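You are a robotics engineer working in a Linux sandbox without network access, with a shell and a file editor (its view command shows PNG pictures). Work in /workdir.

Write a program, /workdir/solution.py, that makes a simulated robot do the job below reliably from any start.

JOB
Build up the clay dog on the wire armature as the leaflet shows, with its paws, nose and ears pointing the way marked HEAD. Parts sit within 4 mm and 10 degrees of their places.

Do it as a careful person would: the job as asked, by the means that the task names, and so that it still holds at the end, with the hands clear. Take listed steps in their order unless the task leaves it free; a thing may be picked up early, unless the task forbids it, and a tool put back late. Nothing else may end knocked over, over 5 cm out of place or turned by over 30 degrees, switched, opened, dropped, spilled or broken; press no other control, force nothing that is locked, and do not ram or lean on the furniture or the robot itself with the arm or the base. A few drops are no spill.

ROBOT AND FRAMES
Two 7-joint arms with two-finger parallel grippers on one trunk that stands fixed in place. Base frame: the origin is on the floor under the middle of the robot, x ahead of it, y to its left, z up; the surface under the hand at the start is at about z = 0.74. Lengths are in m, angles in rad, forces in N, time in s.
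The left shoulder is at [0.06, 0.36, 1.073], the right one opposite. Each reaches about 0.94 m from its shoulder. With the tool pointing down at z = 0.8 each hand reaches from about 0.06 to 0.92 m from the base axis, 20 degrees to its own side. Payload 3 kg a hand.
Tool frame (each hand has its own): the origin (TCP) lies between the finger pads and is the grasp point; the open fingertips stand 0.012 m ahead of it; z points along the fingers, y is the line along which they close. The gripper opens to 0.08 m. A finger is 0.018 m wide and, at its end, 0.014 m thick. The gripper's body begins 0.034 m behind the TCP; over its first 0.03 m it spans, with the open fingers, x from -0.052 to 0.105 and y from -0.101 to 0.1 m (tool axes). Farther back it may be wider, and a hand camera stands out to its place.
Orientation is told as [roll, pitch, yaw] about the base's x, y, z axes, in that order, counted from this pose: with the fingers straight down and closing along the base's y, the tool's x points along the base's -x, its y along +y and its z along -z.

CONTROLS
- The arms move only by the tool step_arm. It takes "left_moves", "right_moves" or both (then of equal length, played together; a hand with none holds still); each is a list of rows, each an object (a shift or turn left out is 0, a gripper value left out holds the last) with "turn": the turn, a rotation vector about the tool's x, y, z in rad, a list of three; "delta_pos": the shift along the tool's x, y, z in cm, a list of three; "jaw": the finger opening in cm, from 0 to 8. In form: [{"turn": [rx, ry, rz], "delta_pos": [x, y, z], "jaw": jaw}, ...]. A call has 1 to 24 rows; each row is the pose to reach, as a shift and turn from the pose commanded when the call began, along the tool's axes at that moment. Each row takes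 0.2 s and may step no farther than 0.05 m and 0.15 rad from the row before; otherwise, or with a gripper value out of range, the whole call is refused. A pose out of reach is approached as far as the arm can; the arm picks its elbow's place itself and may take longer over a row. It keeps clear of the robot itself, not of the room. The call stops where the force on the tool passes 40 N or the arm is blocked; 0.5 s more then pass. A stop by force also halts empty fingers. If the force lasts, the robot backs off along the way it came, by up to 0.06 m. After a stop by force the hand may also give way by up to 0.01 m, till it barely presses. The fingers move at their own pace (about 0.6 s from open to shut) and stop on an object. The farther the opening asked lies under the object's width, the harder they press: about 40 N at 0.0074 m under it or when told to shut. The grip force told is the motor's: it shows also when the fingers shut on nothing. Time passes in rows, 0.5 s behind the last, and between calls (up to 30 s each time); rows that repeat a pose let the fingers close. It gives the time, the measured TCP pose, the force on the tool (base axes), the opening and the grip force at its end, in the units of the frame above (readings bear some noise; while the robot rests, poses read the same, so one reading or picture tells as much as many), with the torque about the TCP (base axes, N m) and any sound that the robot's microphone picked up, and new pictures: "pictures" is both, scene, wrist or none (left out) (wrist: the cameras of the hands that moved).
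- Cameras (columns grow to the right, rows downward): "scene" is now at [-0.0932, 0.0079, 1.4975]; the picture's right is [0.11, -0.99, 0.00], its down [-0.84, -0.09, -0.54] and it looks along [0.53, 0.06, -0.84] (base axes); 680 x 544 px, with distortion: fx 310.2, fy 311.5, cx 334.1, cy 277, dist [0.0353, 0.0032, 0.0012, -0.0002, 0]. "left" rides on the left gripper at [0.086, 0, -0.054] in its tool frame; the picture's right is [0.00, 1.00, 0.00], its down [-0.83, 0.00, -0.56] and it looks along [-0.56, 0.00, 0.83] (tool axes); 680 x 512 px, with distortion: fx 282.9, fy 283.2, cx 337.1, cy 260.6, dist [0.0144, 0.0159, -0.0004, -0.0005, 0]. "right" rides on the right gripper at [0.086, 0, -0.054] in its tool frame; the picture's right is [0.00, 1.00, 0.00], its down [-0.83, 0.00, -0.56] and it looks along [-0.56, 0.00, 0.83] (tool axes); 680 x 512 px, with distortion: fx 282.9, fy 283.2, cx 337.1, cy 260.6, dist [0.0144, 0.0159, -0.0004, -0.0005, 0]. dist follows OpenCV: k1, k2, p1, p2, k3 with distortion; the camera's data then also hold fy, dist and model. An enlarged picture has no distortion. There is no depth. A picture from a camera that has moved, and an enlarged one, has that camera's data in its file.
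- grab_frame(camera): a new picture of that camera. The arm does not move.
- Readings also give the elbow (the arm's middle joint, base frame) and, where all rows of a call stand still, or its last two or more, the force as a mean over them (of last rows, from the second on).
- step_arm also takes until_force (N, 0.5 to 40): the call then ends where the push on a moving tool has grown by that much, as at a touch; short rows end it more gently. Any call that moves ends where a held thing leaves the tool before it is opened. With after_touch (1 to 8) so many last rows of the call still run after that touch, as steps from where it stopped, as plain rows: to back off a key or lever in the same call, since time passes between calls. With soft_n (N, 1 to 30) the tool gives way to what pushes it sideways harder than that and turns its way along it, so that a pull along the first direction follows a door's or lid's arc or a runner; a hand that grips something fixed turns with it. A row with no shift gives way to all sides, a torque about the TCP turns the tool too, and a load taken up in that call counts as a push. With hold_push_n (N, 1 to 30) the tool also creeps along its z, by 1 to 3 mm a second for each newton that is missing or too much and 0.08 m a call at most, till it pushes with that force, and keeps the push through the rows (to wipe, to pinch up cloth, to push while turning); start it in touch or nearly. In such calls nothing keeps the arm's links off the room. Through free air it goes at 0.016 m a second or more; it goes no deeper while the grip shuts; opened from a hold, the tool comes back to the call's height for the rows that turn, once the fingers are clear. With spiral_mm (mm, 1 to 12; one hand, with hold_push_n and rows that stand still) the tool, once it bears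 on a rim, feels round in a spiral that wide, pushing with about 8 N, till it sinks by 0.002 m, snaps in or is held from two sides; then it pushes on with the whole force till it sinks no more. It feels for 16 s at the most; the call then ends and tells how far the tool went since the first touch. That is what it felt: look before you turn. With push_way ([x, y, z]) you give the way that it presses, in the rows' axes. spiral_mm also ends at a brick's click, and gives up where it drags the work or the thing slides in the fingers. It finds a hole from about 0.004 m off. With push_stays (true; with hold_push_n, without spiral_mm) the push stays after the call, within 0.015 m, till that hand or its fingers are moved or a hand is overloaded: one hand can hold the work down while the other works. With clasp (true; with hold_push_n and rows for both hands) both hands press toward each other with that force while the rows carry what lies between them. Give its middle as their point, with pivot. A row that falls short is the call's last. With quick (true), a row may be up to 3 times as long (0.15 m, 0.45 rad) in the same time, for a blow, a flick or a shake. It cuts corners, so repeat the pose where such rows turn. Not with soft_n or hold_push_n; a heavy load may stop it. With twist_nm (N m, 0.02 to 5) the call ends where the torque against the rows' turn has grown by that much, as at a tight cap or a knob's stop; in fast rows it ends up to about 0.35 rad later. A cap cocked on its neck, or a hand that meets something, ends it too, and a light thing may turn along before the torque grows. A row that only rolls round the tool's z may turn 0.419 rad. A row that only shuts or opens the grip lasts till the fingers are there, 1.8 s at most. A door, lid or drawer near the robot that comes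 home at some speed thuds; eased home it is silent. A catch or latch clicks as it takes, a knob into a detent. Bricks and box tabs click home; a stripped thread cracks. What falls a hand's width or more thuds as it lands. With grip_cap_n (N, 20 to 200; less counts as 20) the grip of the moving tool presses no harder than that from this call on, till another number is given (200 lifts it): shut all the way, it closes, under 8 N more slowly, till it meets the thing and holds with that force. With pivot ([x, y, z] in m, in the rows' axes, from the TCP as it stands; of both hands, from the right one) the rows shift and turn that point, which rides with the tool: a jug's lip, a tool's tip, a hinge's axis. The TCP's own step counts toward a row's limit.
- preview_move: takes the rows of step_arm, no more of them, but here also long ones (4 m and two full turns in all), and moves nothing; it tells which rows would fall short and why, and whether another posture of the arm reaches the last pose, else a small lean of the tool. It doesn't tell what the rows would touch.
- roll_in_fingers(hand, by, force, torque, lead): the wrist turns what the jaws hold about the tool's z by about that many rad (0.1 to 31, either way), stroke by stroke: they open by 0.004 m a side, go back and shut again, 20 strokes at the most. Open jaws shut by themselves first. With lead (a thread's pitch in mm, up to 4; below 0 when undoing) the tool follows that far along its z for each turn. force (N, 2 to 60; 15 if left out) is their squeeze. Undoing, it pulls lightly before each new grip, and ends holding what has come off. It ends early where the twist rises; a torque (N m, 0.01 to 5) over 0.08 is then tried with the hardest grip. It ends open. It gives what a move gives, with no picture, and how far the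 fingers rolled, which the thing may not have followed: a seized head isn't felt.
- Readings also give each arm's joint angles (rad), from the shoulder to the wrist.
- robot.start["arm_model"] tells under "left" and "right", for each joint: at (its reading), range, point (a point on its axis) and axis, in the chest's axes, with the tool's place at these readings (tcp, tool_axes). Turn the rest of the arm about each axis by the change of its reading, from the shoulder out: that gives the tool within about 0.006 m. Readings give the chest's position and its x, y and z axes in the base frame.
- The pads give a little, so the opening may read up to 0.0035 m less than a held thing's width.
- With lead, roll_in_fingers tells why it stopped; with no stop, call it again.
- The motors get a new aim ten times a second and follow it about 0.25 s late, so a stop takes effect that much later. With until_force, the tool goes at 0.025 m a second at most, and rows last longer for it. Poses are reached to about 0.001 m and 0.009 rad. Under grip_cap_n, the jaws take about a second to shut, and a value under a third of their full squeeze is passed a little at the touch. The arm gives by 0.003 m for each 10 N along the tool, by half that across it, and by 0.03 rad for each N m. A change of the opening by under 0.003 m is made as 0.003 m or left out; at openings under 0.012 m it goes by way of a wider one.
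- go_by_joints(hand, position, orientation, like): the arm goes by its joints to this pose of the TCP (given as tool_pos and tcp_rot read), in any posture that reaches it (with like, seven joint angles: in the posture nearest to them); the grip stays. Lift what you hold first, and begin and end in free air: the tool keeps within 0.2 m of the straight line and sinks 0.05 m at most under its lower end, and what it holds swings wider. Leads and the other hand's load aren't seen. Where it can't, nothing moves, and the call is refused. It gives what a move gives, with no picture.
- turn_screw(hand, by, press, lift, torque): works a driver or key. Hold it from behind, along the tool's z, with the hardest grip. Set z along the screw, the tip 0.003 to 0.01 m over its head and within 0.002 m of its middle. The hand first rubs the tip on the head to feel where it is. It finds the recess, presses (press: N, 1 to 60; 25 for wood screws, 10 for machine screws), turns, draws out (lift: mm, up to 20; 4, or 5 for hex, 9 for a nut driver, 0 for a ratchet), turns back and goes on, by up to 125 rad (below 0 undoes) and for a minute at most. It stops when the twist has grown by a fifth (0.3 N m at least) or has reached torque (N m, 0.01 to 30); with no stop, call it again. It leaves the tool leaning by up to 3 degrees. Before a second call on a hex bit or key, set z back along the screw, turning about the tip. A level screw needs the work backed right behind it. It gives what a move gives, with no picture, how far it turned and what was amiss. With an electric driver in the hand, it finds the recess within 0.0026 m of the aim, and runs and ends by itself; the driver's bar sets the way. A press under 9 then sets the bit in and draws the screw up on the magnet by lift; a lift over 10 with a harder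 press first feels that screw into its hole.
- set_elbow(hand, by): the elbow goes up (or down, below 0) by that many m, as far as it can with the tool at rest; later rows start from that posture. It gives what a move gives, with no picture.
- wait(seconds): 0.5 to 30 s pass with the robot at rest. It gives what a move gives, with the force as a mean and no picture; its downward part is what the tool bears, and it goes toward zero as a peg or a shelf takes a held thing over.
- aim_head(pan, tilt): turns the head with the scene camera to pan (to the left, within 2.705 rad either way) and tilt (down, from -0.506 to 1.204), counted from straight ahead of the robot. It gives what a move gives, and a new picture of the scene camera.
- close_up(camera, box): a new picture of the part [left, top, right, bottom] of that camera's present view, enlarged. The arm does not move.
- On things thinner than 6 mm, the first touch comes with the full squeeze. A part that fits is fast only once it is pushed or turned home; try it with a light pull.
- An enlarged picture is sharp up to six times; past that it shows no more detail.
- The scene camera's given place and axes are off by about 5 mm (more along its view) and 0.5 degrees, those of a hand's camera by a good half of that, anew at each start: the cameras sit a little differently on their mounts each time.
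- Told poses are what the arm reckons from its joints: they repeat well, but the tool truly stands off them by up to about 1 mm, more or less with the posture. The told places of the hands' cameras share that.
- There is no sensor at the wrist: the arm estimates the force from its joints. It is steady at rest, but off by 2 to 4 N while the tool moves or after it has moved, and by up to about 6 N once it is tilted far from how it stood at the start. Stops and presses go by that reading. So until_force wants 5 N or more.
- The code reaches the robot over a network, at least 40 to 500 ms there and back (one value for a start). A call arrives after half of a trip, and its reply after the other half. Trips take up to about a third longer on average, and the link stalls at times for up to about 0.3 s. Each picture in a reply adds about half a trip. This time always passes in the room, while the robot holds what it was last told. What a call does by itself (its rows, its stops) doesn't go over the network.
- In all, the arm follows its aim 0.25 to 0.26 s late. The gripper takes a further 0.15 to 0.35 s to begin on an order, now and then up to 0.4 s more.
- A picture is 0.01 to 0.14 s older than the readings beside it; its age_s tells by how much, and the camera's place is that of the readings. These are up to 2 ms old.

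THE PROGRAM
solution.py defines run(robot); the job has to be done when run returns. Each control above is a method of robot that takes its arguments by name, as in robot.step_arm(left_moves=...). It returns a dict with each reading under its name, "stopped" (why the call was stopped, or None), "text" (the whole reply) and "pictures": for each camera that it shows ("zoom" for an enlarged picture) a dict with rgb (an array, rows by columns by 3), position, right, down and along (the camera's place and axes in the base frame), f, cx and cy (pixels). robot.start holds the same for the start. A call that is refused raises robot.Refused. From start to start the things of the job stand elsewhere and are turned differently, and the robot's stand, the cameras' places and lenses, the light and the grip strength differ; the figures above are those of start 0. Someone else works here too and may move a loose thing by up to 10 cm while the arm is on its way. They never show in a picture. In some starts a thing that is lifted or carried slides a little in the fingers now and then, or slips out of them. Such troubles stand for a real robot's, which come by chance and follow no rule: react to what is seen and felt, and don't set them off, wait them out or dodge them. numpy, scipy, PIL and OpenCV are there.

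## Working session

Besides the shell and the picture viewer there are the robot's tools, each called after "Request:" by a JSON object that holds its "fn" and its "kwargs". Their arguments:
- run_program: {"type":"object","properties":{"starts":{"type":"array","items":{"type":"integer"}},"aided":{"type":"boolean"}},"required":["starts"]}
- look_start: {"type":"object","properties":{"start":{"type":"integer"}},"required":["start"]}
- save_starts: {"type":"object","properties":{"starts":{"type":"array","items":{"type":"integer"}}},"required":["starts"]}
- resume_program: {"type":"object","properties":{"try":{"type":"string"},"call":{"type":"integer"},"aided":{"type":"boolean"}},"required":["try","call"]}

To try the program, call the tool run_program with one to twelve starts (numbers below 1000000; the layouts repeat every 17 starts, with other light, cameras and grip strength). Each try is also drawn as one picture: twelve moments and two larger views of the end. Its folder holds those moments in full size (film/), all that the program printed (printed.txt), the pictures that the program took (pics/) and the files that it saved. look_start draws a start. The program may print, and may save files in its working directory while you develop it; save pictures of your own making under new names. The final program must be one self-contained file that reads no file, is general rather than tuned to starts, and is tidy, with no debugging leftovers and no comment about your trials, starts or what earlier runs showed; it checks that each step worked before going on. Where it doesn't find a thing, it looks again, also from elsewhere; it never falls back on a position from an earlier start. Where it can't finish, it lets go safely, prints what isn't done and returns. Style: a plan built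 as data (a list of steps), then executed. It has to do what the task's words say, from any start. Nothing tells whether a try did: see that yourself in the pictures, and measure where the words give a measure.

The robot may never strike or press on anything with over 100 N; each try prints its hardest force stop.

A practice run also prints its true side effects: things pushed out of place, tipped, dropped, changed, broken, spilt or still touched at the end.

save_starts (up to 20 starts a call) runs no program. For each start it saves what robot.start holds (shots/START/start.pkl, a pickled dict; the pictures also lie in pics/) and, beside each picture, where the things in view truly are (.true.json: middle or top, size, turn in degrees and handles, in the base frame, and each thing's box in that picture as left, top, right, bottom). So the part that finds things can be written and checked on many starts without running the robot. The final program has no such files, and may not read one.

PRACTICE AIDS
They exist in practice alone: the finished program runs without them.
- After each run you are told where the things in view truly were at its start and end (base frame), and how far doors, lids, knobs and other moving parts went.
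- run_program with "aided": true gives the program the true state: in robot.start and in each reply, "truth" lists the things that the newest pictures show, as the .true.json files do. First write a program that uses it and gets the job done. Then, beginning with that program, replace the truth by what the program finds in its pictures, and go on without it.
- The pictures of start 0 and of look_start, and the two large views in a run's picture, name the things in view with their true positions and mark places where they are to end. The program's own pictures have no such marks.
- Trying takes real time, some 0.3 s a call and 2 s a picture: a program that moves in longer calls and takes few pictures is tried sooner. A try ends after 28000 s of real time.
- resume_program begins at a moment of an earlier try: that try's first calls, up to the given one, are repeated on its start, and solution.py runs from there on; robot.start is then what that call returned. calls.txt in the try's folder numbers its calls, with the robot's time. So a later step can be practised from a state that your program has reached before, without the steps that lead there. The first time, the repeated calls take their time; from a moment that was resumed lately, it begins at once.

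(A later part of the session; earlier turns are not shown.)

```bash
cd /workdir; cat src/a_head.py src/c_shape.py src/d_picture.py src/z_dev.py
```

```text
"""Builds the clay dog on its wire armature.

The hand cameras map the table, find the armature and tell each clay part by its outline. For each
step of PLAN a grip is sought that is free both where the part lies and at its seat; if there is
none, the part is first set down in a better way. The other hand's camera then measures how the part
sits in the fingers, the part is lowered onto its wire or peg, and its place is checked in pictures.

Lengths are in metres and angles in radians, unless noted. The armature's frame lies in the middle
of the board's top, with x toward HEAD. A part's frame lies between its holes on its underside, with
the armature's axes once the part is in place.
"""
from collections import namedtuple
from contextlib import contextmanager, suppress
from functools import cached_property, lru_cache, partial
from itertools import product

import cv2
import numpy as np
from scipy import ndimage
from scipy.spatial import ConvexHull, cKDTree
from scipy.spatial.transform import Rotation

# The leaflet. Seats and the top of the wire or peg are in mm in the armature's frame; "on" names the
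# part whose pegs carry this one. A part that "spins" may be put on any way round and turned afterwards.
Step = namedtuple("Step", "part seats peg_top on spins", defaults=[None, False])
PLAN = [
    Step("front paw", [(55, 14.5, 0), (55, -14.5, 0)], 139),
    Step("hind paw", [(-68, 14.5, 0), (-68, -14.5, 0)], 139),
    Step("upper foreleg", [(55, 14.5, 51.8), (55, -14.5, 51.8)], 139),
    Step("thigh", [(-68, 14.5, 54.1), (-68, -14.5, 54.1)], 139),
    Step("rump", [(-68, 0, 104.2)], 139),
    Step("breast", [(55, 0, 100.5)], 139),
    Step("ribcage", [(2, 0, 94.3)], 124),
    Step("back strip", [(-13.8, 0.5, 152.4)], 160, "ribcage"),
    Step("tail", [(-79.6, 0, 151.8)], 165.5, "rump"),
    Step("neck", [(63, 0, 152.3)], 172, "breast"),
    Step("head", [(74, 0, 196.4)], 212, "neck", spins=True),
    Step("ear", [(70.7, 10.5, 225.6), (70.7, -10.5, 225.6)], 234.2, "head", spins=True),
]

# Moves are sought with ever more leeway: the highest cost, the height above its seat from which a part
# may slide down by itself, and how often it may be set down on the table first.
LEEWAYS = [(9, 0.02, 1), (14, 0.02, 3), (24, 0.06, 3)]

# The workplace.
TABLE, MAT_TOP, BOARD_TOP, TALLEST = 0.740, 0.752, 0.768, 1.05
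LEAFLET_WIDTH, LEAFLET_LEAN = 0.42, 0.29
PLINTH = np.array([0.22, 0.08, 0.03])
AREA = np.array([[0.14, -0.62], [0.98, 0.62]])
BOARD = np.array([[0.125, 0.055, 0], [-0.125, 0.055, 0], [-0.125, -0.055, 0], [0.125, -0.055, 0]])
WIRES = np.array([[0.055, 0.0145, 0], [0.055, -0.0145, 0], [-0.068, 0.0145, 0], [-0.068, -0.0145, 0]])
WIRE_TOP = 0.139
POST = np.array([0.002, 0, 0])
POST_BLOCKS = [(0.004, 0.004, 0, 0.091), (0.013, 0.01, 0.091, 0.094), (0.003, 0.003, 0.094, 0.124)]
TRAVEL = 1.19                           # height of the tool for long moves and for most pictures
PARK_AT = np.array([0.36, 0.62, TRAVEL])
SHOW_AT = np.array([0.5, 0.27, 1.17])   # where the left hand shows a part to the right one's camera

# The robot. The hand is a set of boxes in the tool frame: low corner, high corner, and the finger
# (-1 or 1) that the box moves with.
SIDE = {"left": 1, "right": -1}
OTHER = {"left": "right", "right": "left"}
HAND = [
    ((-0.009, 0, -0.008), (0.009, 0.015, 0.012), 1),
    ((-0.009, -0.015, -0.008), (0.009, 0, 0.012), -1),
    ((-0.0105, 0.003, -0.034), (0.0105, 0.027, -0.008), 1),
    ((-0.0105, -0.027, -0.034), (0.0105, -0.003, -0.008), -1),
    ((-0.021, -0.102, -0.06), (0.021, 0.102, -0.033), 0),
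    ((-0.032, -0.104, -0.125), (0.032, 0.104, -0.06), 0),
    ((-0.052, -0.016, -0.078), (-0.03, 0.016, -0.042), 0),
    ((0.068, -0.014, -0.081), (0.106, 0.014, -0.046), 0),
    ((0.02, -0.006, -0.095), (0.08, 0.006, -0.072), 0),
    ((-0.048, -0.088, -0.16), (0.048, 0.088, -0.1), 0),
]
POINTING_DOWN = np.diag([-1.0, 1.0, -1.0])
CAMERA_AT = np.array([0.0865, 0, -0.054])
CAMERA_AXES = np.array([[0, 1, 0], [-0.8271, 0, -0.5622], [-0.5622, 0, 0.8271]]).T
FULL_OPEN = 0.08
GRIP_FORCE = 25
UP = np.array([0.0, 0.0, 1.0])


# ---------------------------------------------------------------------------------------- geometry

def pose(rotation=np.eye(3), position=np.zeros(3)):
    rotation, position = np.asarray(rotation), np.asarray(position)
    result = np.zeros(np.broadcast_shapes(rotation.shape[:-2], position.shape[:-1]) + (4, 4))
    result[..., :3, :3], result[..., :3, 3], result[..., 3, 3] = rotation, position, 1
    return result


def inverse(frame):
    back = np.swapaxes(frame[..., :3, :3], -1, -2)
    return pose(back, -(back @ frame[..., :3, 3:])[..., 0])


def apply(frame, points):
    if frame.ndim == 2:
        return points @ frame[:3, :3].T + frame[:3, 3]
    return points @ np.swapaxes(frame[:, :3, :3], 1, 2) + frame[:, None, :3, 3]


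def turn(vector):
    return Rotation.from_rotvec(vector).as_matrix()


def turn_z(angle):
    return turn(np.multiply.outer(angle, UP))


def turn_vector(rotation):
    return Rotation.from_matrix(rotation).as_rotvec()


def heading(frame):
    return np.arctan2(frame[1, 0] - frame[0, 1], frame[0, 0] + frame[1, 1])


def raised(frame, height):
    return pose(position=np.multiply.outer(height, UP)) @ frame


def unit(vectors):
    return vectors / (np.linalg.norm(vectors, axis=-1, keepdims=True) + 1e-15)


def circle(count):
    angles = 2 * np.pi * np.arange(count) / count
    return np.c_[np.cos(angles), np.sin(angles)]


def sphere(count):
    """Directions spread evenly, the first one straight up."""
    heights, angles = np.linspace(1, -1, count), 2.39996 * np.arange(count)
    return np.c_[np.sqrt(1 - heights ** 2)[:, None] * np.c_[np.cos(angles), np.sin(angles)], heights]


def righting(ways):
    """The least rotations that make these directions point up."""
    axes = unit(np.cross(ways, UP) + [1e-9, 0, 0])
    return turn(axes * np.arccos(np.clip(ways[..., 2:], -1, 1)))


def grid(*axes):
    return np.stack(np.meshgrid(*axes, indexing="ij"), -1)


def disc(radius):
    steps = np.arange(-int(radius), int(radius) + 1)
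    return (np.linalg.norm(grid(steps, steps), axis=2) <= radius).astype(np.uint8)


def thinned(points, spacing):
    """Indices of one point in each cube of that size."""
    return np.unique(np.floor(points / spacing).astype(int) @ [1 << 40, 1 << 20, 1], return_index=True)[1]


def facing(azimuth, tilt=0.0):
    """Tool axes with the camera looking toward the azimuth and the fingers tilted that way."""
    return turn_z(azimuth) @ turn([0, -tilt, 0]) @ POINTING_DOWN


def between(start, goal, step, angle=0.13):
    """Evenly spaced poses on the straight way from start to goal, the goal included."""
    spin, shift = turn_vector(start[:3, :3].T @ goal[:3, :3]), goal[:3, 3] - start[:3, 3]
    count = int(max(np.linalg.norm(shift) / step, np.linalg.norm(spin) / angle)) + 1
    shares = np.arange(1, count + 1)[:, None] / count
    return pose(start[:3, :3] @ turn(shares * spin), start[:3, 3] + shares * shift)


def hand_boxes(opening):
    return np.array([[low, high] + np.array([0, side * opening / 2, 0]) for low, high, side in HAND])


def hidden(points, eye, tool, opening, margin=0.0015):
    """Which of the points a hand hides from the eye."""
    boxes, local = hand_boxes(opening), apply(inverse(tool), points)
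    way = apply(inverse(tool), eye) - local + 1e-12
    first, second = (boxes[:, None, 0] - margin - local) / way, (boxes[:, None, 1] + margin - local) / way
    enter, leave = np.minimum(first, second).max(2), np.maximum(first, second).min(2)
    return ((enter < leave) & (leave > 0) & (enter < 1)).any(0)


class Arm:
    """The kinematics of one arm, for many postures at once."""

    REST = np.array([0, 0, 0, 2.2, 0, 1.0, -0.8])
    WEIGHT = np.array([0.3, 0.1, 1, 0.05, 1, 0.3, 0.1])

    def __init__(self, start, hand):
        model, self.side = start["arm_model"][hand], SIDE[hand]
        chest = pose(np.transpose(start["chest axes"]), start["chest position"])
        self.zero, (self.low, self.high) = np.array(model["at"]), np.transpose(model["range"])
        self.points = apply(chest, np.array(model["point"]))
        self.axes = unit(np.array(model["axis"]) @ chest[:3, :3].T)
        self.cross = np.cross(np.eye(3), self.axes[:, None])
        self.tool = chest @ pose(turn(turn_vector(np.transpose(model["tool_axes"]))), model["tcp"])

    def forward(self, joints):
        """The tool's poses, and a point on each joint's axis with that axis."""
        angles = (joints - self.zero)[..., None, None]
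        turns = np.eye(3) + np.sin(angles) * self.cross + (1 - np.cos(angles)) * (self.cross @ self.cross)
        rotation, shift, points, axes = np.eye(3)[None], np.zeros((len(joints), 3)), [], []
        for joint in range(7):
            points.append(rotation @ self.points[joint] + shift)
            rotation = rotation @ turns[:, joint]
            axes.append(rotation @ self.axes[joint])
            shift = points[-1] - rotation @ self.points[joint]
        return pose(rotation, shift) @ self.tool, np.stack(points, 1), np.stack(axes, 1)

    def strain(self, joints):
        """How awkward postures are (far from rest, near a limit, wrist straight), and the gradient."""
        over = np.maximum(joints - self.high + 0.45, 0) - np.maximum(self.low + 0.45 - joints, 0)
        over[:, 5] -= np.maximum(0.5 - joints[:, 5], 0)
        away = joints - self.REST
        return (self.WEIGHT * away ** 2 + 20 * over ** 2).sum(1), self.WEIGHT * away + 20 * over

    def solve(self, goals, joints, rounds=50, ease=0.25):
        """Postures that reach the goals, sought from the given ones, and their strain (inf: not reached)."""
        for left in range(rounds, 0, -1):
            tool, points, axes = self.forward(joints)
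            spin = turn_vector(goals[:, :3, :3] @ np.swapaxes(tool[:, :3, :3], 1, 2))
            error = np.hstack([goals[:, :3, 3] - tool[:, :3, 3], 0.3 * spin])[..., None]
            rates = np.concatenate([np.cross(axes, tool[:, None, :3, 3] - points), 0.3 * axes], 2)
            jacobian = np.swapaxes(rates, 1, 2)
            wish = -np.clip(self.strain(joints)[1] * ease * (left > 8), -0.15, 0.15)[..., None]
            rest = np.linalg.solve(jacobian @ rates + 2e-4 * np.eye(6), error - jacobian @ wish)
            change = (wish + rates @ rest)[..., 0]
            change *= np.minimum(1, 0.4 / (np.abs(change).max(1, keepdims=True) + 1e-9))
            joints = np.clip(joints + change, self.low + 0.06, self.high - 0.06)
        return joints, np.where(np.linalg.norm(error, axis=(1, 2)) < 1e-3, self.strain(joints)[0], np.inf)

    def best(self, goals):
        """The easiest posture for each goal, and its strain."""
        seeds = self.REST + np.outer([-1.8, 0, 1.8], np.eye(7)[6])
        joints, strain = self.solve(np.repeat(goals, 3, 0), np.tile(seeds, (len(goals), 1)))
        pick = 3 * np.arange(len(goals)) + strain.reshape(-1, 3).argmin(1)
        return joints[pick], strain[pick]

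    def balls(self, joints):
        """Centres and radii of balls that enclose the wrist and the forearm, which bulges inward."""
        tool, points, axes = self.forward(joints)
        wrist, flange, up = points[:, 5], points[:, 6], -tool[:, :3, 2]
        back, inward = self.side * axes[:, 4], -self.side * axes[:, 5]
        centres = [flange + 0.05 * up, flange + 0.12 * up, wrist, wrist + 0.075 * inward,
                   wrist + 0.08 * (back + inward), wrist + 0.16 * back + 0.05 * inward, wrist + 0.24 * back,
                   wrist + 0.32 * back]
        return np.stack(centres, 1), np.array([0.06, 0.06, 0.07, 0.075, 0.07, 0.08, 0.085, 0.085])

    @cached_property
    def parked(self):
        return self.best(pose(facing(0), [PARK_AT * [1, self.side, 1]]))[0][0]

    def cramped(self, joints):
        """Whether postures bring the hand or the forearm near a pedestal or near the other, parked arm."""
        def with_hand(postures):
            (centres, radii), tool = self.balls(postures), self.forward(postures)[0]
            hand = apply(tool, np.array([[0, -0.05, -0.08], [0, 0.05, -0.08], [0.06, 0, -0.06], [0, 0, -0.02]]))
            return np.hstack([centres, hand]), np.r_[radii, [0.07] * 4]
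        (centres, radii), (parked, sizes) = with_hand(joints), with_hand(self.parked[None])
        pedestal = self.points[0] + np.outer([-0.24, -0.12, 0], UP)
        others = np.vstack([pedestal, np.vstack([pedestal, parked[0]]) * [1, -1, 1]])
        sizes = np.r_[[0.085] * 3, [0.12] * 3, sizes + 0.02]
        return (np.linalg.norm(centres[:, :, None] - others, axis=3) < radii[:, None] + sizes).any((1, 2))

    def above(self, goals):
        """Poses at travel height over the goals, drawn in or out to where the arm reaches well."""
        tops = raised(goals, TRAVEL - goals[:, 2, 3])
        out = tops[:, :2, 3] - 0.2 * tops[:, :2, 2] - self.points[0, :2]
        radius = np.linalg.norm(out, axis=1, keepdims=True)
        tops[:, :2, 3] += out * (np.clip(radius, 0.36, 0.64) / radius - 1)
        return tops


# ------------------------------------------------------------------------------------------ shapes

# The parts, each a stack of convex slices along an axis, with pegs (x, y, bottom, top, radius in mm,
# and sides). A row holds a slice's level and how far it reaches in 24 directions, in 0.1 mm.
MODELS = {}


def loft(levels, reach, axis="z"):
    """The corners of each slice, and the normals of the faces below, between and above the slices."""
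    count = reach.shape[1]
    ways = circle(count)
    lines = np.linalg.inv(np.stack([ways, np.roll(ways, -1, 0)], 1))
    flat = (lines @ np.stack([reach, np.roll(reach, -1, 1)], -1)[..., None])[..., 0]
    corners = np.dstack([flat, np.tile(levels[:, None], count)])
    slopes = -np.diff(reach, axis=0) / np.diff(levels)[:, None]
    walls = unit(np.dstack([np.tile(ways, (len(slopes), 1, 1)), slopes]))
    normals = np.concatenate([np.tile(-UP, (1, count, 1)), walls, np.tile(UP, (1, count, 1))])
    order = [2, 0, 1] if axis == "x" else [0, 1, 2]
    return corners[..., order], normals[..., order]


class Shape:
    """The mesh of a part, with points on its skin and its centre of mass."""

    def __init__(self, name):
        axis, pegs, table = MODELS[name]
        rows = np.array(table.split(), float).reshape(-1, 25) / 1e4
        lofts = [loft(rows[:, 0], rows[:, 1:], axis)]
        for x, y, bottom, top, radius, sides in pegs:
            reach = np.tile(radius + circle(sides) @ [x, y], (2, 1))
            lofts.append(loft(np.array([bottom, top]) / 1e3, reach / 1e3))
        self.name, self.bands = name, []
        edges, faces, quads, quad_normals, first = [], [], [], [], 0
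        for corners, normals in lofts:
            index = first + np.arange(corners.size // 3).reshape(corners.shape[:2])
            first += index.size
            self.bands += [index[level:level + 2].ravel() for level in range(len(index) - 1)]
            edges += [np.dstack([index[:-1], index[1:]]), np.dstack([np.roll(index, 1, 1), index])]
            faces += [np.dstack([normals[1:-1], np.roll(normals[1:-1], -1, 1)]),
                      np.dstack([normals[:-1], normals[1:]])]
            rings = np.pad(corners, ((1, 1), (0, 0), (0, 0)), "edge")
            rings[[0, -1]] = rings[[0, -1]].mean(1, keepdims=True)
            before = np.roll(rings, 1, 1)
            quads.append(np.stack([before[:-1], rings[:-1], rings[1:], before[1:]], 2).reshape(-1, 4, 3))
            quad_normals.append(normals.reshape(-1, 3))
        self.vertices = np.vstack([corners.reshape(-1, 3) for corners, _ in lofts])
        self.edges = np.vstack([pairs.reshape(-1, 2) for pairs in edges])
        self.faces = np.vstack([pairs.reshape(-1, 2, 3) for pairs in faces])
        quads = np.vstack(quads)
        u, v = grid(np.linspace(0, 1, 40), np.linspace(0, 1, 16)).reshape(-1, 2).T
        skin = (np.c_[(1 - u) * (1 - v), u * (1 - v), u * v, (1 - u) * v] @ quads).reshape(-1, 3)
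        kept = thinned(skin, 0.0015)
        self.skin, self.normals = skin[kept], np.vstack(quad_normals)[kept // len(u)]
        triangles = np.vstack([quads[:, :3], quads[:, [0, 2, 3]]])
        volumes = np.linalg.det(triangles) / 6
        self.volume, self.centre = volumes.sum(), volumes @ triangles.sum(1) / 4 / volumes.sum()
        self.radius = np.linalg.norm(self.vertices - self.centre, axis=1).max()
        self.hull = self.vertices[ConvexHull(self.vertices).vertices] - self.centre
        ways = grid(*[np.arange(-15, 16, dtype=np.float32)] * 3)
        self.tips = self.hull[np.stack([(sheet @ self.hull.T).argmax(-1) for sheet in ways])]

    def farthest(self, ways):
        """The points that lie farthest out in these directions, counted from the centre."""
        index = (15 * ways + 15.5).astype(np.int8)
        return self.tips[index[..., 0], index[..., 1], index[..., 2]]

    @cached_property
    def rests(self):
        """The rotations in which the part rests on a table, each with the tilt that makes it fall."""
        ups = np.vstack([-ConvexHull(self.hull).equations[:, :3], sphere(1500)])
        heights = -(ups @ self.hull.T).min(1)
        lower = [(ups[heights < height - 1e-5] @ up).max(initial=0) for up, height in zip(ups, heights)]
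        firmness = np.arccos(np.minimum(lower, 1)) / 2
        firm = np.flatnonzero(firmness > 0.165)
        return [(righting(ups[index]), firmness[index]) for index in firm[thinned(ups[firm] + 0.1, 0.2)]]

    def resting(self, rotation, spot):
        """The pose with that rotation in which the part lies on the spot."""
        return pose(rotation, spot - (self.hull @ rotation[2]).min() * UP - rotation @ self.centre)

    def outline(self, picture, frame, spacing=0.0012):
        """Points along the outline in a picture: their places, their pixels and the outward normals."""
        sight = apply(inverse(frame), picture.eye) - self.vertices[self.edges[:, 0]]
        sides = (self.faces @ sight[..., None])[..., 0]
        rim = np.flatnonzero(sides.prod(1) < 0)
        corners, depth = picture.project(apply(frame, self.vertices))
        scale = picture.focal / depth.mean()
        runs = corners[self.edges[rim, 1]] - corners[self.edges[rim, 0]]
        lengths = np.r_[0, np.cumsum(np.linalg.norm(runs, axis=1))] / scale
        spots = np.arange(spacing / 2, lengths[-1], spacing)
        which, share = np.divmod(np.interp(spots, lengths, np.arange(len(lengths))), 1)
        edge, runs = rim[which.astype(int)], unit(runs[which.astype(int)])
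        start, end = self.vertices[self.edges[edge].T]
        points = apply(frame, start + share[:, None] * (end - start))
        pixels, normals = picture.project(points)[0], runs[:, ::-1] * [1, -1]
        outward = unit((np.abs(sides[edge, ::-1, None]) * self.faces[edge]).sum(1)) @ frame[:3, :3].T
        normals *= np.sign(((picture.project(points + 1e-4 * outward)[0] - pixels) * normals).sum(1))[:, None]
        zoom = 1 / (0.00025 * scale)
        origin = corners.min(0) - 6 / zoom
        canvas = np.zeros(((corners.max(0) - origin) * zoom + 7).astype(int)[::-1], np.uint8)
        self.draw(canvas, (corners - origin) * zoom)
        column, row = np.round((pixels - origin) * zoom + 2 * normals).astype(int).T
        outer = canvas[row, column] == 0
        return points[outer], pixels[outer], normals[outer]

    def draw(self, canvas, corners):
        corners = np.round(np.clip(corners, -1e4, 1e4) * 16).astype(np.int32)
        for band in self.bands:
            cv2.fillConvexPoly(canvas, cv2.convexHull(corners[band]), 1, shift=4)


class Part:
    """A clay part and where it is."""

    def __init__(self, shape, frame, match=1.0):
        self.shape, self.frame, self.match = shape, frame, match
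        self.centre, self.skin = apply(frame, shape.centre), apply(frame, shape.skin)


# ---------------------------------------------------------------------------------------- pictures

class Camera:
    """A hand camera: its lens, the error of its mount and the colour in which it shows the table."""

    def __init__(self, shot):
        self.focal, self.centre = shot["f"], np.array([shot["cx"], shot["cy"]])
        self.size = np.array(shot["rgb"].shape[1::-1])
        self.mount = np.zeros(6)
        self.table_colour = self.redness = None

    def box(self, target, radius, fingers):
        """The part of the view around a ball that is given in the tool frame."""
        local = (target - CAMERA_AT) @ CAMERA_AXES
        middle = self.centre + self.focal * local[:2] / local[2]
        room = np.array([self.size[0], self.size[1] if fingers else self.centre[1] + 0.24 * self.focal])
        half = np.clip(radius * self.focal * np.linalg.norm(local) / local[2] ** 2, 43, room[1] / 2)
        span = np.minimum(2 * half * self.size / self.size[1], room)
        corner = np.clip(middle - span / 2, 0, room - span)
        return [int(value) for value in (*corner, *(corner + span))]

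    def learn_colour(self, pictures):
        pixels = np.vstack([cv2.blur(picture.rgb, (5, 5))[::8, ::8].reshape(-1, 3) for picture in pictures])
        green = pixels[:, 1] / (pixels[:, 0] + 1.0 * pixels[:, 2] + 5)
        self.table_colour = np.median(pixels[green > np.percentile(green, 75)], 0)
        self.redness = float(self.table_colour[0] / self.table_colour[2])


class Picture:
    """An enlarged picture. "screen" is the pose and opening of a hand that may hide things in it."""

    def __init__(self, shot, camera, screen=None):
        self.rgb, self.camera, self.screen = shot["rgb"], camera, screen
        axes = np.stack([shot["right"], shot["down"], shot["along"]], 1)
        self.told = pose(turn(turn_vector(axes)), shot["position"])
        self.focal, self.centre = shot["f"], np.array([shot["cx"], shot["cy"]]) - 0.5
        self.size = np.array(self.rgb.shape[1::-1])
        self.holder, self.blind = np.eye(4), np.zeros(self.rgb.shape[:2], bool)
        self.place()

    def place(self, shift=np.zeros(3)):
        mount = self.camera.mount
        self.frame = pose(position=shift) @ self.told @ pose(turn(mount[:3]), mount[3:])
        self.eye, self.shift = self.frame[:3, 3], shift

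    @cached_property
    def clay(self):
        """Above zero on clay, brass and wood, below it on all else. Red is guessed where it is burnt out."""
        red, green, blue = cv2.split(self.rgb.astype(np.float32))
        table = self.camera.table_colour
        guess = green * np.float32(1.55 * table[0] / table[1]) + 70 * (green > 245)
        red = np.where(red > 245, np.maximum(red, guess), red).astype(np.float32)
        return cv2.GaussianBlur(red - 1.8 * self.camera.redness * blue, (0, 0), 0.8).round().astype(np.int16)

    @cached_property
    def ground(self):
        """1 on the table, 2 on a mat, else 0."""
        colours = cv2.blur(self.rgb, (5, 5))
        red, green, blue = cv2.split(colours / np.float32(self.camera.table_colour))
        grey = (red + blue) / (2 * green + 0.01)
        mat = (grey < 1.3) & (blue > 0.93 * red) & (green < 1.7)
        plain = (blue > 0.8 * red) & (green > 0.25) & (colours[..., 1] < 245)
        return np.where(grey < 1.12, 1, 2 * mat).astype(np.uint8) * plain

    @cached_property
    def gap(self):
        """The distance in pixels to the rim of what may be clay, below zero within it."""
        mask = ((self.clay > 2) | self.blind).astype(np.uint8)
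        outside, inside = (cv2.distanceTransform(side, cv2.DIST_L2, 3) for side in (1 - mask, mask))
        return (outside - inside).clip(-1000, 1000).astype(np.float16)

    def silhouette(self, points):
        """The pixels that a convex thing with these points covers."""
        (pixels, depth), mask = self.project(points), np.zeros(self.blind.shape, np.uint8)
        if (depth > 0.03).sum() > 2:
            cv2.fillConvexPoly(mask, cv2.convexHull(pixels[depth > 0.03].astype(np.int32)), 1)
        return mask > 0

    def project(self, points):
        local = (points - self.eye) @ self.frame[:3, :3]
        depth = np.maximum(local[..., 2], 0.01)
        return self.centre + self.focal * local[..., :2] / depth[..., None], depth

    def shows(self, pixels, border=4):
        return ((pixels > border) & (pixels < self.size - 1 - border)).all(-1)

    def sample(self, image, pixels):
        pixels = pixels.astype(np.float32)
        return cv2.remap(image, pixels[..., 0], pixels[..., 1], cv2.INTER_LINEAR, None, cv2.BORDER_REPLICATE)

    def nearest(self, image, pixels):
        index = np.clip(pixels + 0.5, 0, self.size - 1).astype(np.int32)
        return image[index[..., 1], index[..., 0]]

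    def sight_planes(self, pixels, normals):
        """Normals, in the camera's axes, of the planes of sight through lines in the picture."""
        return unit(np.c_[normals, -(normals * (pixels - self.centre)).sum(1) / self.focal])


def note(*args): pass
def six(a, b): return np.r_[np.degrees(turn_vector((inverse(a) @ b)[:3, :3])), (inverse(a) @ b)[:3, 3] * 1e3].round(1).tolist()
```

```bash
cd /workdir; cat src/e_armature.py src/e_fit.py
```

```text
# ---------------------------------------------------------------------------------------- armature

def peaks(scores):
    """For each row the place of its top, to a fraction of a column, and its height (0: at an end)."""
    rows, top = np.arange(len(scores)), np.clip(scores.argmax(1), 1, scores.shape[1] - 2)
    before, height, after = scores[rows, top - 1], scores[rows, top], scores[rows, top + 1]
    shift = np.clip(0.5 * (before - after) / np.minimum(before - 2 * height + after, -1e-6), -1, 1)
    return top + shift, height * (height >= np.maximum(before, after))


def share_of_views(pictures, points, test):
    """For each point the share of the pictures showing it in which test(picture) holds there."""
    passed, shown = np.zeros((2,) + points.shape[:-1])
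    for picture in pictures:
        pixels = picture.project(points)[0]
        visible = picture.shows(pixels)
        shown += visible
        passed += visible & picture.nearest(test(picture), pixels)
    return passed / np.maximum(shown, 2)


def find_board(pictures):
    """The rough pose of the board, or None."""
    cells = grid(*map(np.arange, *AREA, [0.004] * 2), [BOARD_TOP])[:, :, 0]
    wood = share_of_views(pictures, cells, lambda picture: picture.clay > 2)
    best, board = 0.45, None
    for angle in np.radians(np.arange(0, 180, 3)):
        beyond = (np.abs(grid(*[np.arange(-42, 43) * 0.004] * 2) @ turn_z(angle)[:2, :2]) - BOARD[0, :2]).max(2)
        inside, around = beyond < 0, (beyond > 0) & (beyond < 0.015)
        score = cv2.filter2D(wood, -1, inside / inside.sum() - 0.5 * around / around.sum())
        if score.max() > best:
            best, board = score.max(), pose(turn_z(angle), cells[np.unravel_index(score.argmax(), score.shape)])
    return board


def armature_lines(picture, frame, reach, with_wires):
    """Points on the board's far edges and on the wires, with the planes of sight where they are seen."""
    offsets = np.arange(-reach - 0.003, reach + 0.0031, 0.0002)
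    eye, found = apply(inverse(frame), picture.eye), [np.zeros((0, 6))]
    lines = [(end, start, False) for start, end in zip(BOARD, np.roll(BOARD, -1, 0))
             if np.cross(end - start, eye - start)[2] > 0]
    lines += [(foot, foot + WIRE_TOP * UP, True) for foot in WIRES if with_wires]
    for start, end, is_wire in lines:
        points = np.linspace(start, end, 36)[1:-1]
        pixels, depth = picture.project(apply(frame, points))
        normals = unit(np.gradient(pixels, axis=0))[:, ::-1] * [1, -1]
        steps = normals * (picture.focal / depth)[:, None]
        spots = pixels[:, None] + offsets[:, None] * steps[:, None]
        usable = picture.shows(spots).all(1)
        if not usable.any():
            continue
        if is_wire:
            light = ndimage.gaussian_filter1d(picture.sample(picture.rgb, spots).max(2) + 0.0, 2.5)
            beside = np.minimum(light[:, :-30], light[:, 30:])
            scores = ndimage.uniform_filter1d((beside - light[:, 15:-15]) / (beside + 10), 11)
            for other, width in [(foot, 0.006) for foot in WIRES if (foot != start).any()] + [(POST, 0.018)]:
                usable &= np.abs((points - eye) @ unit(np.cross(other - eye, UP))) > width
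        else:
            scores = -ndimage.gaussian_filter1d(picture.sample(picture.rgb, spots)[..., 0] / 6, 3, order=1)[:, 15:-15]
        column, strength = peaks(scores)
        seen = pixels + (0.0002 * column - reach)[:, None] * steps
        found.append(np.hstack([points, picture.sight_planes(seen, normals)])[usable & (strength > 0.3)])
    return np.hsplit(np.vstack(found), 2)


def fit_armature(pictures, frame, reaches=(0.012, 0.007, 0.004, 0.002, 0.002)):
    """Fits the armature's pose and the cameras' mounts. Gives the pose and the count of points that agree."""
    cameras = list(dict.fromkeys(picture.camera for picture in pictures))
    state = np.concatenate([np.zeros(3)] + [camera.mount for camera in cameras] + [np.zeros(3)] * len(pictures))
    spread = np.r_[[1] * 3, np.tile(np.repeat([0.005, 0.003], 3), len(cameras)), [0.0005] * 3 * len(pictures)]
    mounts, shifts = state[3:3 + 6 * len(cameras)].reshape(-1, 6), state[3 + 6 * len(cameras):].reshape(-1, 3)
    for reach in reaches:
        lines = [armature_lines(picture, frame, reach, reach < 0.005) for picture in pictures]
        for softness in (reach / 2, reach / 5, reach / 8):
            hessian, gradient, agreeing = np.diag(spread ** -2.0), state / spread ** 2, 0
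            for index, (picture, (points, planes)) in enumerate(zip(pictures, lines)):
                points, normals = apply(frame, points), planes @ picture.frame[:3, :3].T
                local = apply(inverse(picture.frame), points)
                errors, rates = (local * planes).sum(1), np.zeros((len(points), len(state)))
                mount, shift = 3 + 6 * cameras.index(picture.camera), 3 + mounts.size + 3 * index
                rates[:, :3] = np.c_[normals[:, :2], np.cross(points - frame[:3, 3], normals)[:, 2]]
                rates[:, mount:mount + 6] = -np.c_[np.cross(local, planes), planes]
                rates[:, shift:shift + 3] = -normals
                weighted = rates.T / (1 + (errors / softness) ** 2) / 0.0004 ** 2
                hessian, gradient = hessian + weighted @ rates, gradient + weighted @ errors
                agreeing += (np.abs(errors) < 0.0005).sum()
            state -= np.linalg.solve(hessian, gradient)
            frame = pose(turn_z(state[2]) @ frame[:3, :3], frame[:3, 3] + [*state[:2], 0])
            state[:3] = 0
            for picture, shift in zip(pictures, shifts):
                picture.camera.mount = mounts[cameras.index(picture.camera)].copy()
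                picture.place(shift)
    return frame, agreeing


def find_armature(pictures):
    """The armature's pose, or None. The hind wires stand farther from the middle than the front ones."""
    board = find_board(pictures)
    if board is None:
        return None
    board = fit_armature(pictures, board, (0.012, 0.007))[0]
    ways = [board, board @ pose(turn_z(np.pi))]
    wires = [sum((armature_lines(picture, way, 0.003, True)[0][:, 2] > 0).sum() for picture in pictures)
             for way in ways]
    return fit_armature(pictures, ways[int(np.argmax(wires))], (0.004, 0.002, 0.002))[0]


# ------------------------------------------------------------------------------------ finding parts

def in_sight(picture, points, pixels):
    visible = picture.shows(pixels, 6) & ~picture.nearest(picture.blind, pixels)
    return visible & ~hidden(points, picture.eye, *picture.screen) if picture.screen else visible


def is_there(part, picture):
    """Whether nearly all that should be in sight of a part looks like clay."""
    points = apply(part.frame, part.shape.skin - 0.002 * part.shape.normals)
    pixels = picture.project(points)[0]
    clay = picture.nearest(picture.clay, pixels[in_sight(picture, points, pixels)])
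    return (clay < 0).sum() < 0.15 * len(clay) + 20


def outline_edges(shape, picture, frame, reach, on_clay):
    """The outline points for which an edge is found, the planes of sight through those edges, and
    the counts of points in sight and of points where there is plainly no clay.

    An edge is where the clay's colour ends or, with on_clay, any step in colour."""
    points, pixels, normals = shape.outline(picture, frame)
    visible = in_sight(picture, points, pixels)
    if not visible.any():
        return np.zeros((0, 3)), np.zeros((0, 3)), 0, 0
    points, pixels, normals = points[visible], pixels[visible], normals[visible]
    scale = picture.focal / picture.project(points)[1].mean()
    steps = np.arange(-int(reach * scale) - 6, int(reach * scale) + 7)
    spots, along = pixels[:, None] + steps[:, None] * normals[:, None], normals[:, None, ::-1] * [1.2, -1.2]
    colours = sum(picture.sample(picture.rgb, spots + side * along) / 3 for side in (-1, 0, 1))
    slopes = ndimage.gaussian_filter1d(colours, 1.4, axis=1, order=1)[:, 4:-4]
    clay = picture.sample(picture.clay, spots)
    drops = slopes @ [-1, 0, 1.2 * picture.camera.redness] * (clay[:, 8:] < 0.3 * clay[:, :-8])
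    if on_clay:
        drops = np.maximum(drops, 0.4 * np.linalg.norm(slopes, axis=2))
    column, strength = peaks(drops * (clay[:, :-8] > 2) * np.exp(-(steps[4:-4] / steps[-1]) ** 2))
    edges = pixels + (column + steps[4])[:, None] * normals
    planes = picture.sight_planes(edges, normals) @ picture.frame[:3, :3].T
    empty = picture.nearest(picture.clay, pixels - 0.0012 * scale * normals) < 0
    return points[strength > 1.5], planes[strength > 1.5], len(points), empty.sum()


def fit_part(shape, pictures, frame, reaches=(0.005, 0.003, 0.002, 0.001, 0.001),
             spread=(0.3, 0.3, 0.3, 0.01, 0.01, 0.01), on_clay=False):
    """Fits a part's outline to the pictures. The frame is given in the pictures' holder.

    The state holds the part's turn and shift, a shift of all pictures and one of each picture."""
    spread = np.r_[spread, [0.0007] * 3, [0.0004] * 3 * len(pictures)]
    state, centred = np.zeros(len(spread)), frame @ pose(position=shape.centre)
    back = pose(position=-shape.centre)
    for reach in reaches:
        hessian, gradient, agreeing, count = np.diag(spread ** -2.0), state / spread ** 2, 0, 0
        for index, picture in enumerate(pictures):
            own = slice(9 + 3 * index, 12 + 3 * index)
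            holder = pose(position=-state[6:9] - state[own]) @ picture.holder
            middle = holder @ centred @ pose(turn(state[:3]), state[3:6])
            points, planes, seen, empty = outline_edges(shape, picture, middle @ back, reach, on_clay)
            errors, local = ((points - picture.eye) * planes).sum(1), planes @ middle[:3, :3]
            rates = np.zeros((len(errors), len(state)))
            rates[:, :9] = np.c_[np.cross(apply(inverse(middle), points), local), local, -planes]
            rates[:, own] = -planes
            weighted = rates.T / (1 + (3 * errors / reach) ** 2) / 0.0005 ** 2
            hessian, gradient = hessian + weighted @ rates, gradient + weighted @ errors
            agreeing, count = agreeing + np.exp(-(errors / 0.0006) ** 2).sum() - empty, count + seen
        state -= np.linalg.solve(hessian, gradient)
    return Part(shape, centred @ pose(turn(state[:3]), state[3:6]) @ back, agreeing / max(count, 20))


def best_fit(shape, pictures, frames, **options):
    return max((fit_part(shape, pictures, frame, **options) for frame in frames), key=lambda part: part.match)


def spun(shape, frame):
    """A pose turned to all sides about the part's own axis, for some parts look much alike from two sides."""
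    about = pose(position=shape.centre)
    return frame @ about @ pose(turn_z(np.arange(8) * np.pi / 4)) @ inverse(about)


def rough_fits(shape, pictures, seed, ground):
    """Tries a part in all orientations at a spot. Gives the best few poses, each with its misfit."""
    rotations = (turn_z(np.arange(14) * np.pi / 7)[:, None] @ righting(sphere(56))).reshape(-1, 3, 3)
    centres = np.tile(seed, (len(rotations), 1))
    centres[:, 2] = ground.at(seed) - (shape.farthest(-rotations[:, 2]) * rotations[:, 2]).sum(1)
    ways = np.vstack([circle(12) @ righting(unit(picture.eye - seed))[:2] for picture in pictures])
    for softness, keep in [(0.01, 784), (0.006, 150), (0.004, 60), (0.002, 40), (0.0015, 25), (0.0025, 25)]:
        arms = shape.farthest(ways @ rotations) @ np.swapaxes(rotations, 1, 2)
        errors = []
        for picture, points in zip(pictures, np.split(centres[:, None] + arms, len(pictures), 1)):
            pixels, depth = picture.project(points)
            errors.append(picture.nearest(picture.gap, pixels) * depth / picture.focal)
        errors = np.hstack(errors)
        misfit = (np.minimum(np.abs(errors), 2 * softness) + np.clip(errors, 0, 4 * softness)).mean(1)
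        kept = np.argsort(misfit)[:keep]
        rates = np.dstack([np.cross(arms[kept], ways), np.tile(ways, (len(kept), 1, 1))])
        weighted = np.swapaxes(rates, 1, 2) / (1 + (errors[kept, None] / softness) ** 2)
        damping = np.diag([3e-4] * 3 + [1] * 3)
        change = -np.linalg.solve(weighted @ rates + damping, weighted @ errors[kept, :, None])[..., 0]
        rotations, centres = turn(change[:, :3]) @ rotations[kept], centres[kept] + change[:, 3:]
    fits = []
    for rotation, centre, value in zip(rotations, centres, misfit[kept]):
        if all(np.sum(rotation * frame[:3, :3]) < 2.8 for _, _, frame in fits):
            fits.append((value, shape, pose(rotation, centre - rotation @ shape.centre)))
    return fits[:5]


def best_views(pictures, points, count=7):
    """The pictures that show the points best, from directions far apart."""
    middle, chosen = points.mean(0), []
    options = [(picture, unit(picture.eye - middle)) for picture in pictures
               if picture.shows(picture.project(points)[0]).mean() > 0.97
               and picture.nearest(picture.blind, picture.project(points)[0]).mean() < 0.3]
    while options and len(chosen) < count:
        merits = [picture.focal / picture.project(middle)[1]
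                  * min([np.linalg.norm(way - other) for _, other in chosen] + [0.7]) for picture, way in options]
        chosen.append(options.pop(int(np.argmax(merits))))
    return [picture for picture, _ in chosen]


def recognise(lump, pictures, shapes, ground):
    """The part that best explains a lump of cubes, or a piece of it; None if no part does."""
    volume, views, best = len(lump) * 0.003 ** 3, best_views(pictures, lump), None
    shapes = [shape for shape in shapes if shape.volume < 1.1 * volume]
    if len(views) < 2 or not shapes:
        return None
    pieces = [lump[np.linalg.norm(lump - spot, axis=1) < 0.03].mean(0) for spot in lump[thinned(lump, 0.03)]]
    for seeds in ([lump.mean(0)], np.array(pieces)[thinned(np.array(pieces) * [1, 1, 0], 0.015)]):
        fits = [fit for seed in seeds for shape in shapes for fit in rough_fits(shape, views, seed, ground)]
        fits.sort(key=lambda fit: fit[0])
        for rank, (misfit, shape, frame) in enumerate(fits):
            if rank < 5 or misfit < 1.4 * fits[0][0] and all(shape is not fit[1] for fit in fits[:rank]):
                part = fit_part(shape, views, frame)
                if best is None or part.match > best.match:
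                    best = part
        if best.match > 0.55:
            break
    return best if best.match > 0.4 else None


def lumps(cubes):
    """Groups of cubes that touch, the largest last."""
    if not len(cubes):
        return []
    index = tuple(np.round((cubes - cubes.min(0)) / 0.003).astype(int).T)
    filled = np.zeros(np.max(index, 1) + 1, bool)
    filled[index] = True
    labels = ndimage.label(filled)[0][index]
    return sorted((cubes[labels == label] for label in np.unique(labels)), key=len)


def apart_from(part, cubes):
    """The cubes that are neither in a part nor close beside, over or under it."""
    return cubes[cKDTree(part.skin[:, :2]).query(cubes[:, :2], distance_upper_bound=0.005)[0] > 0.005]
```

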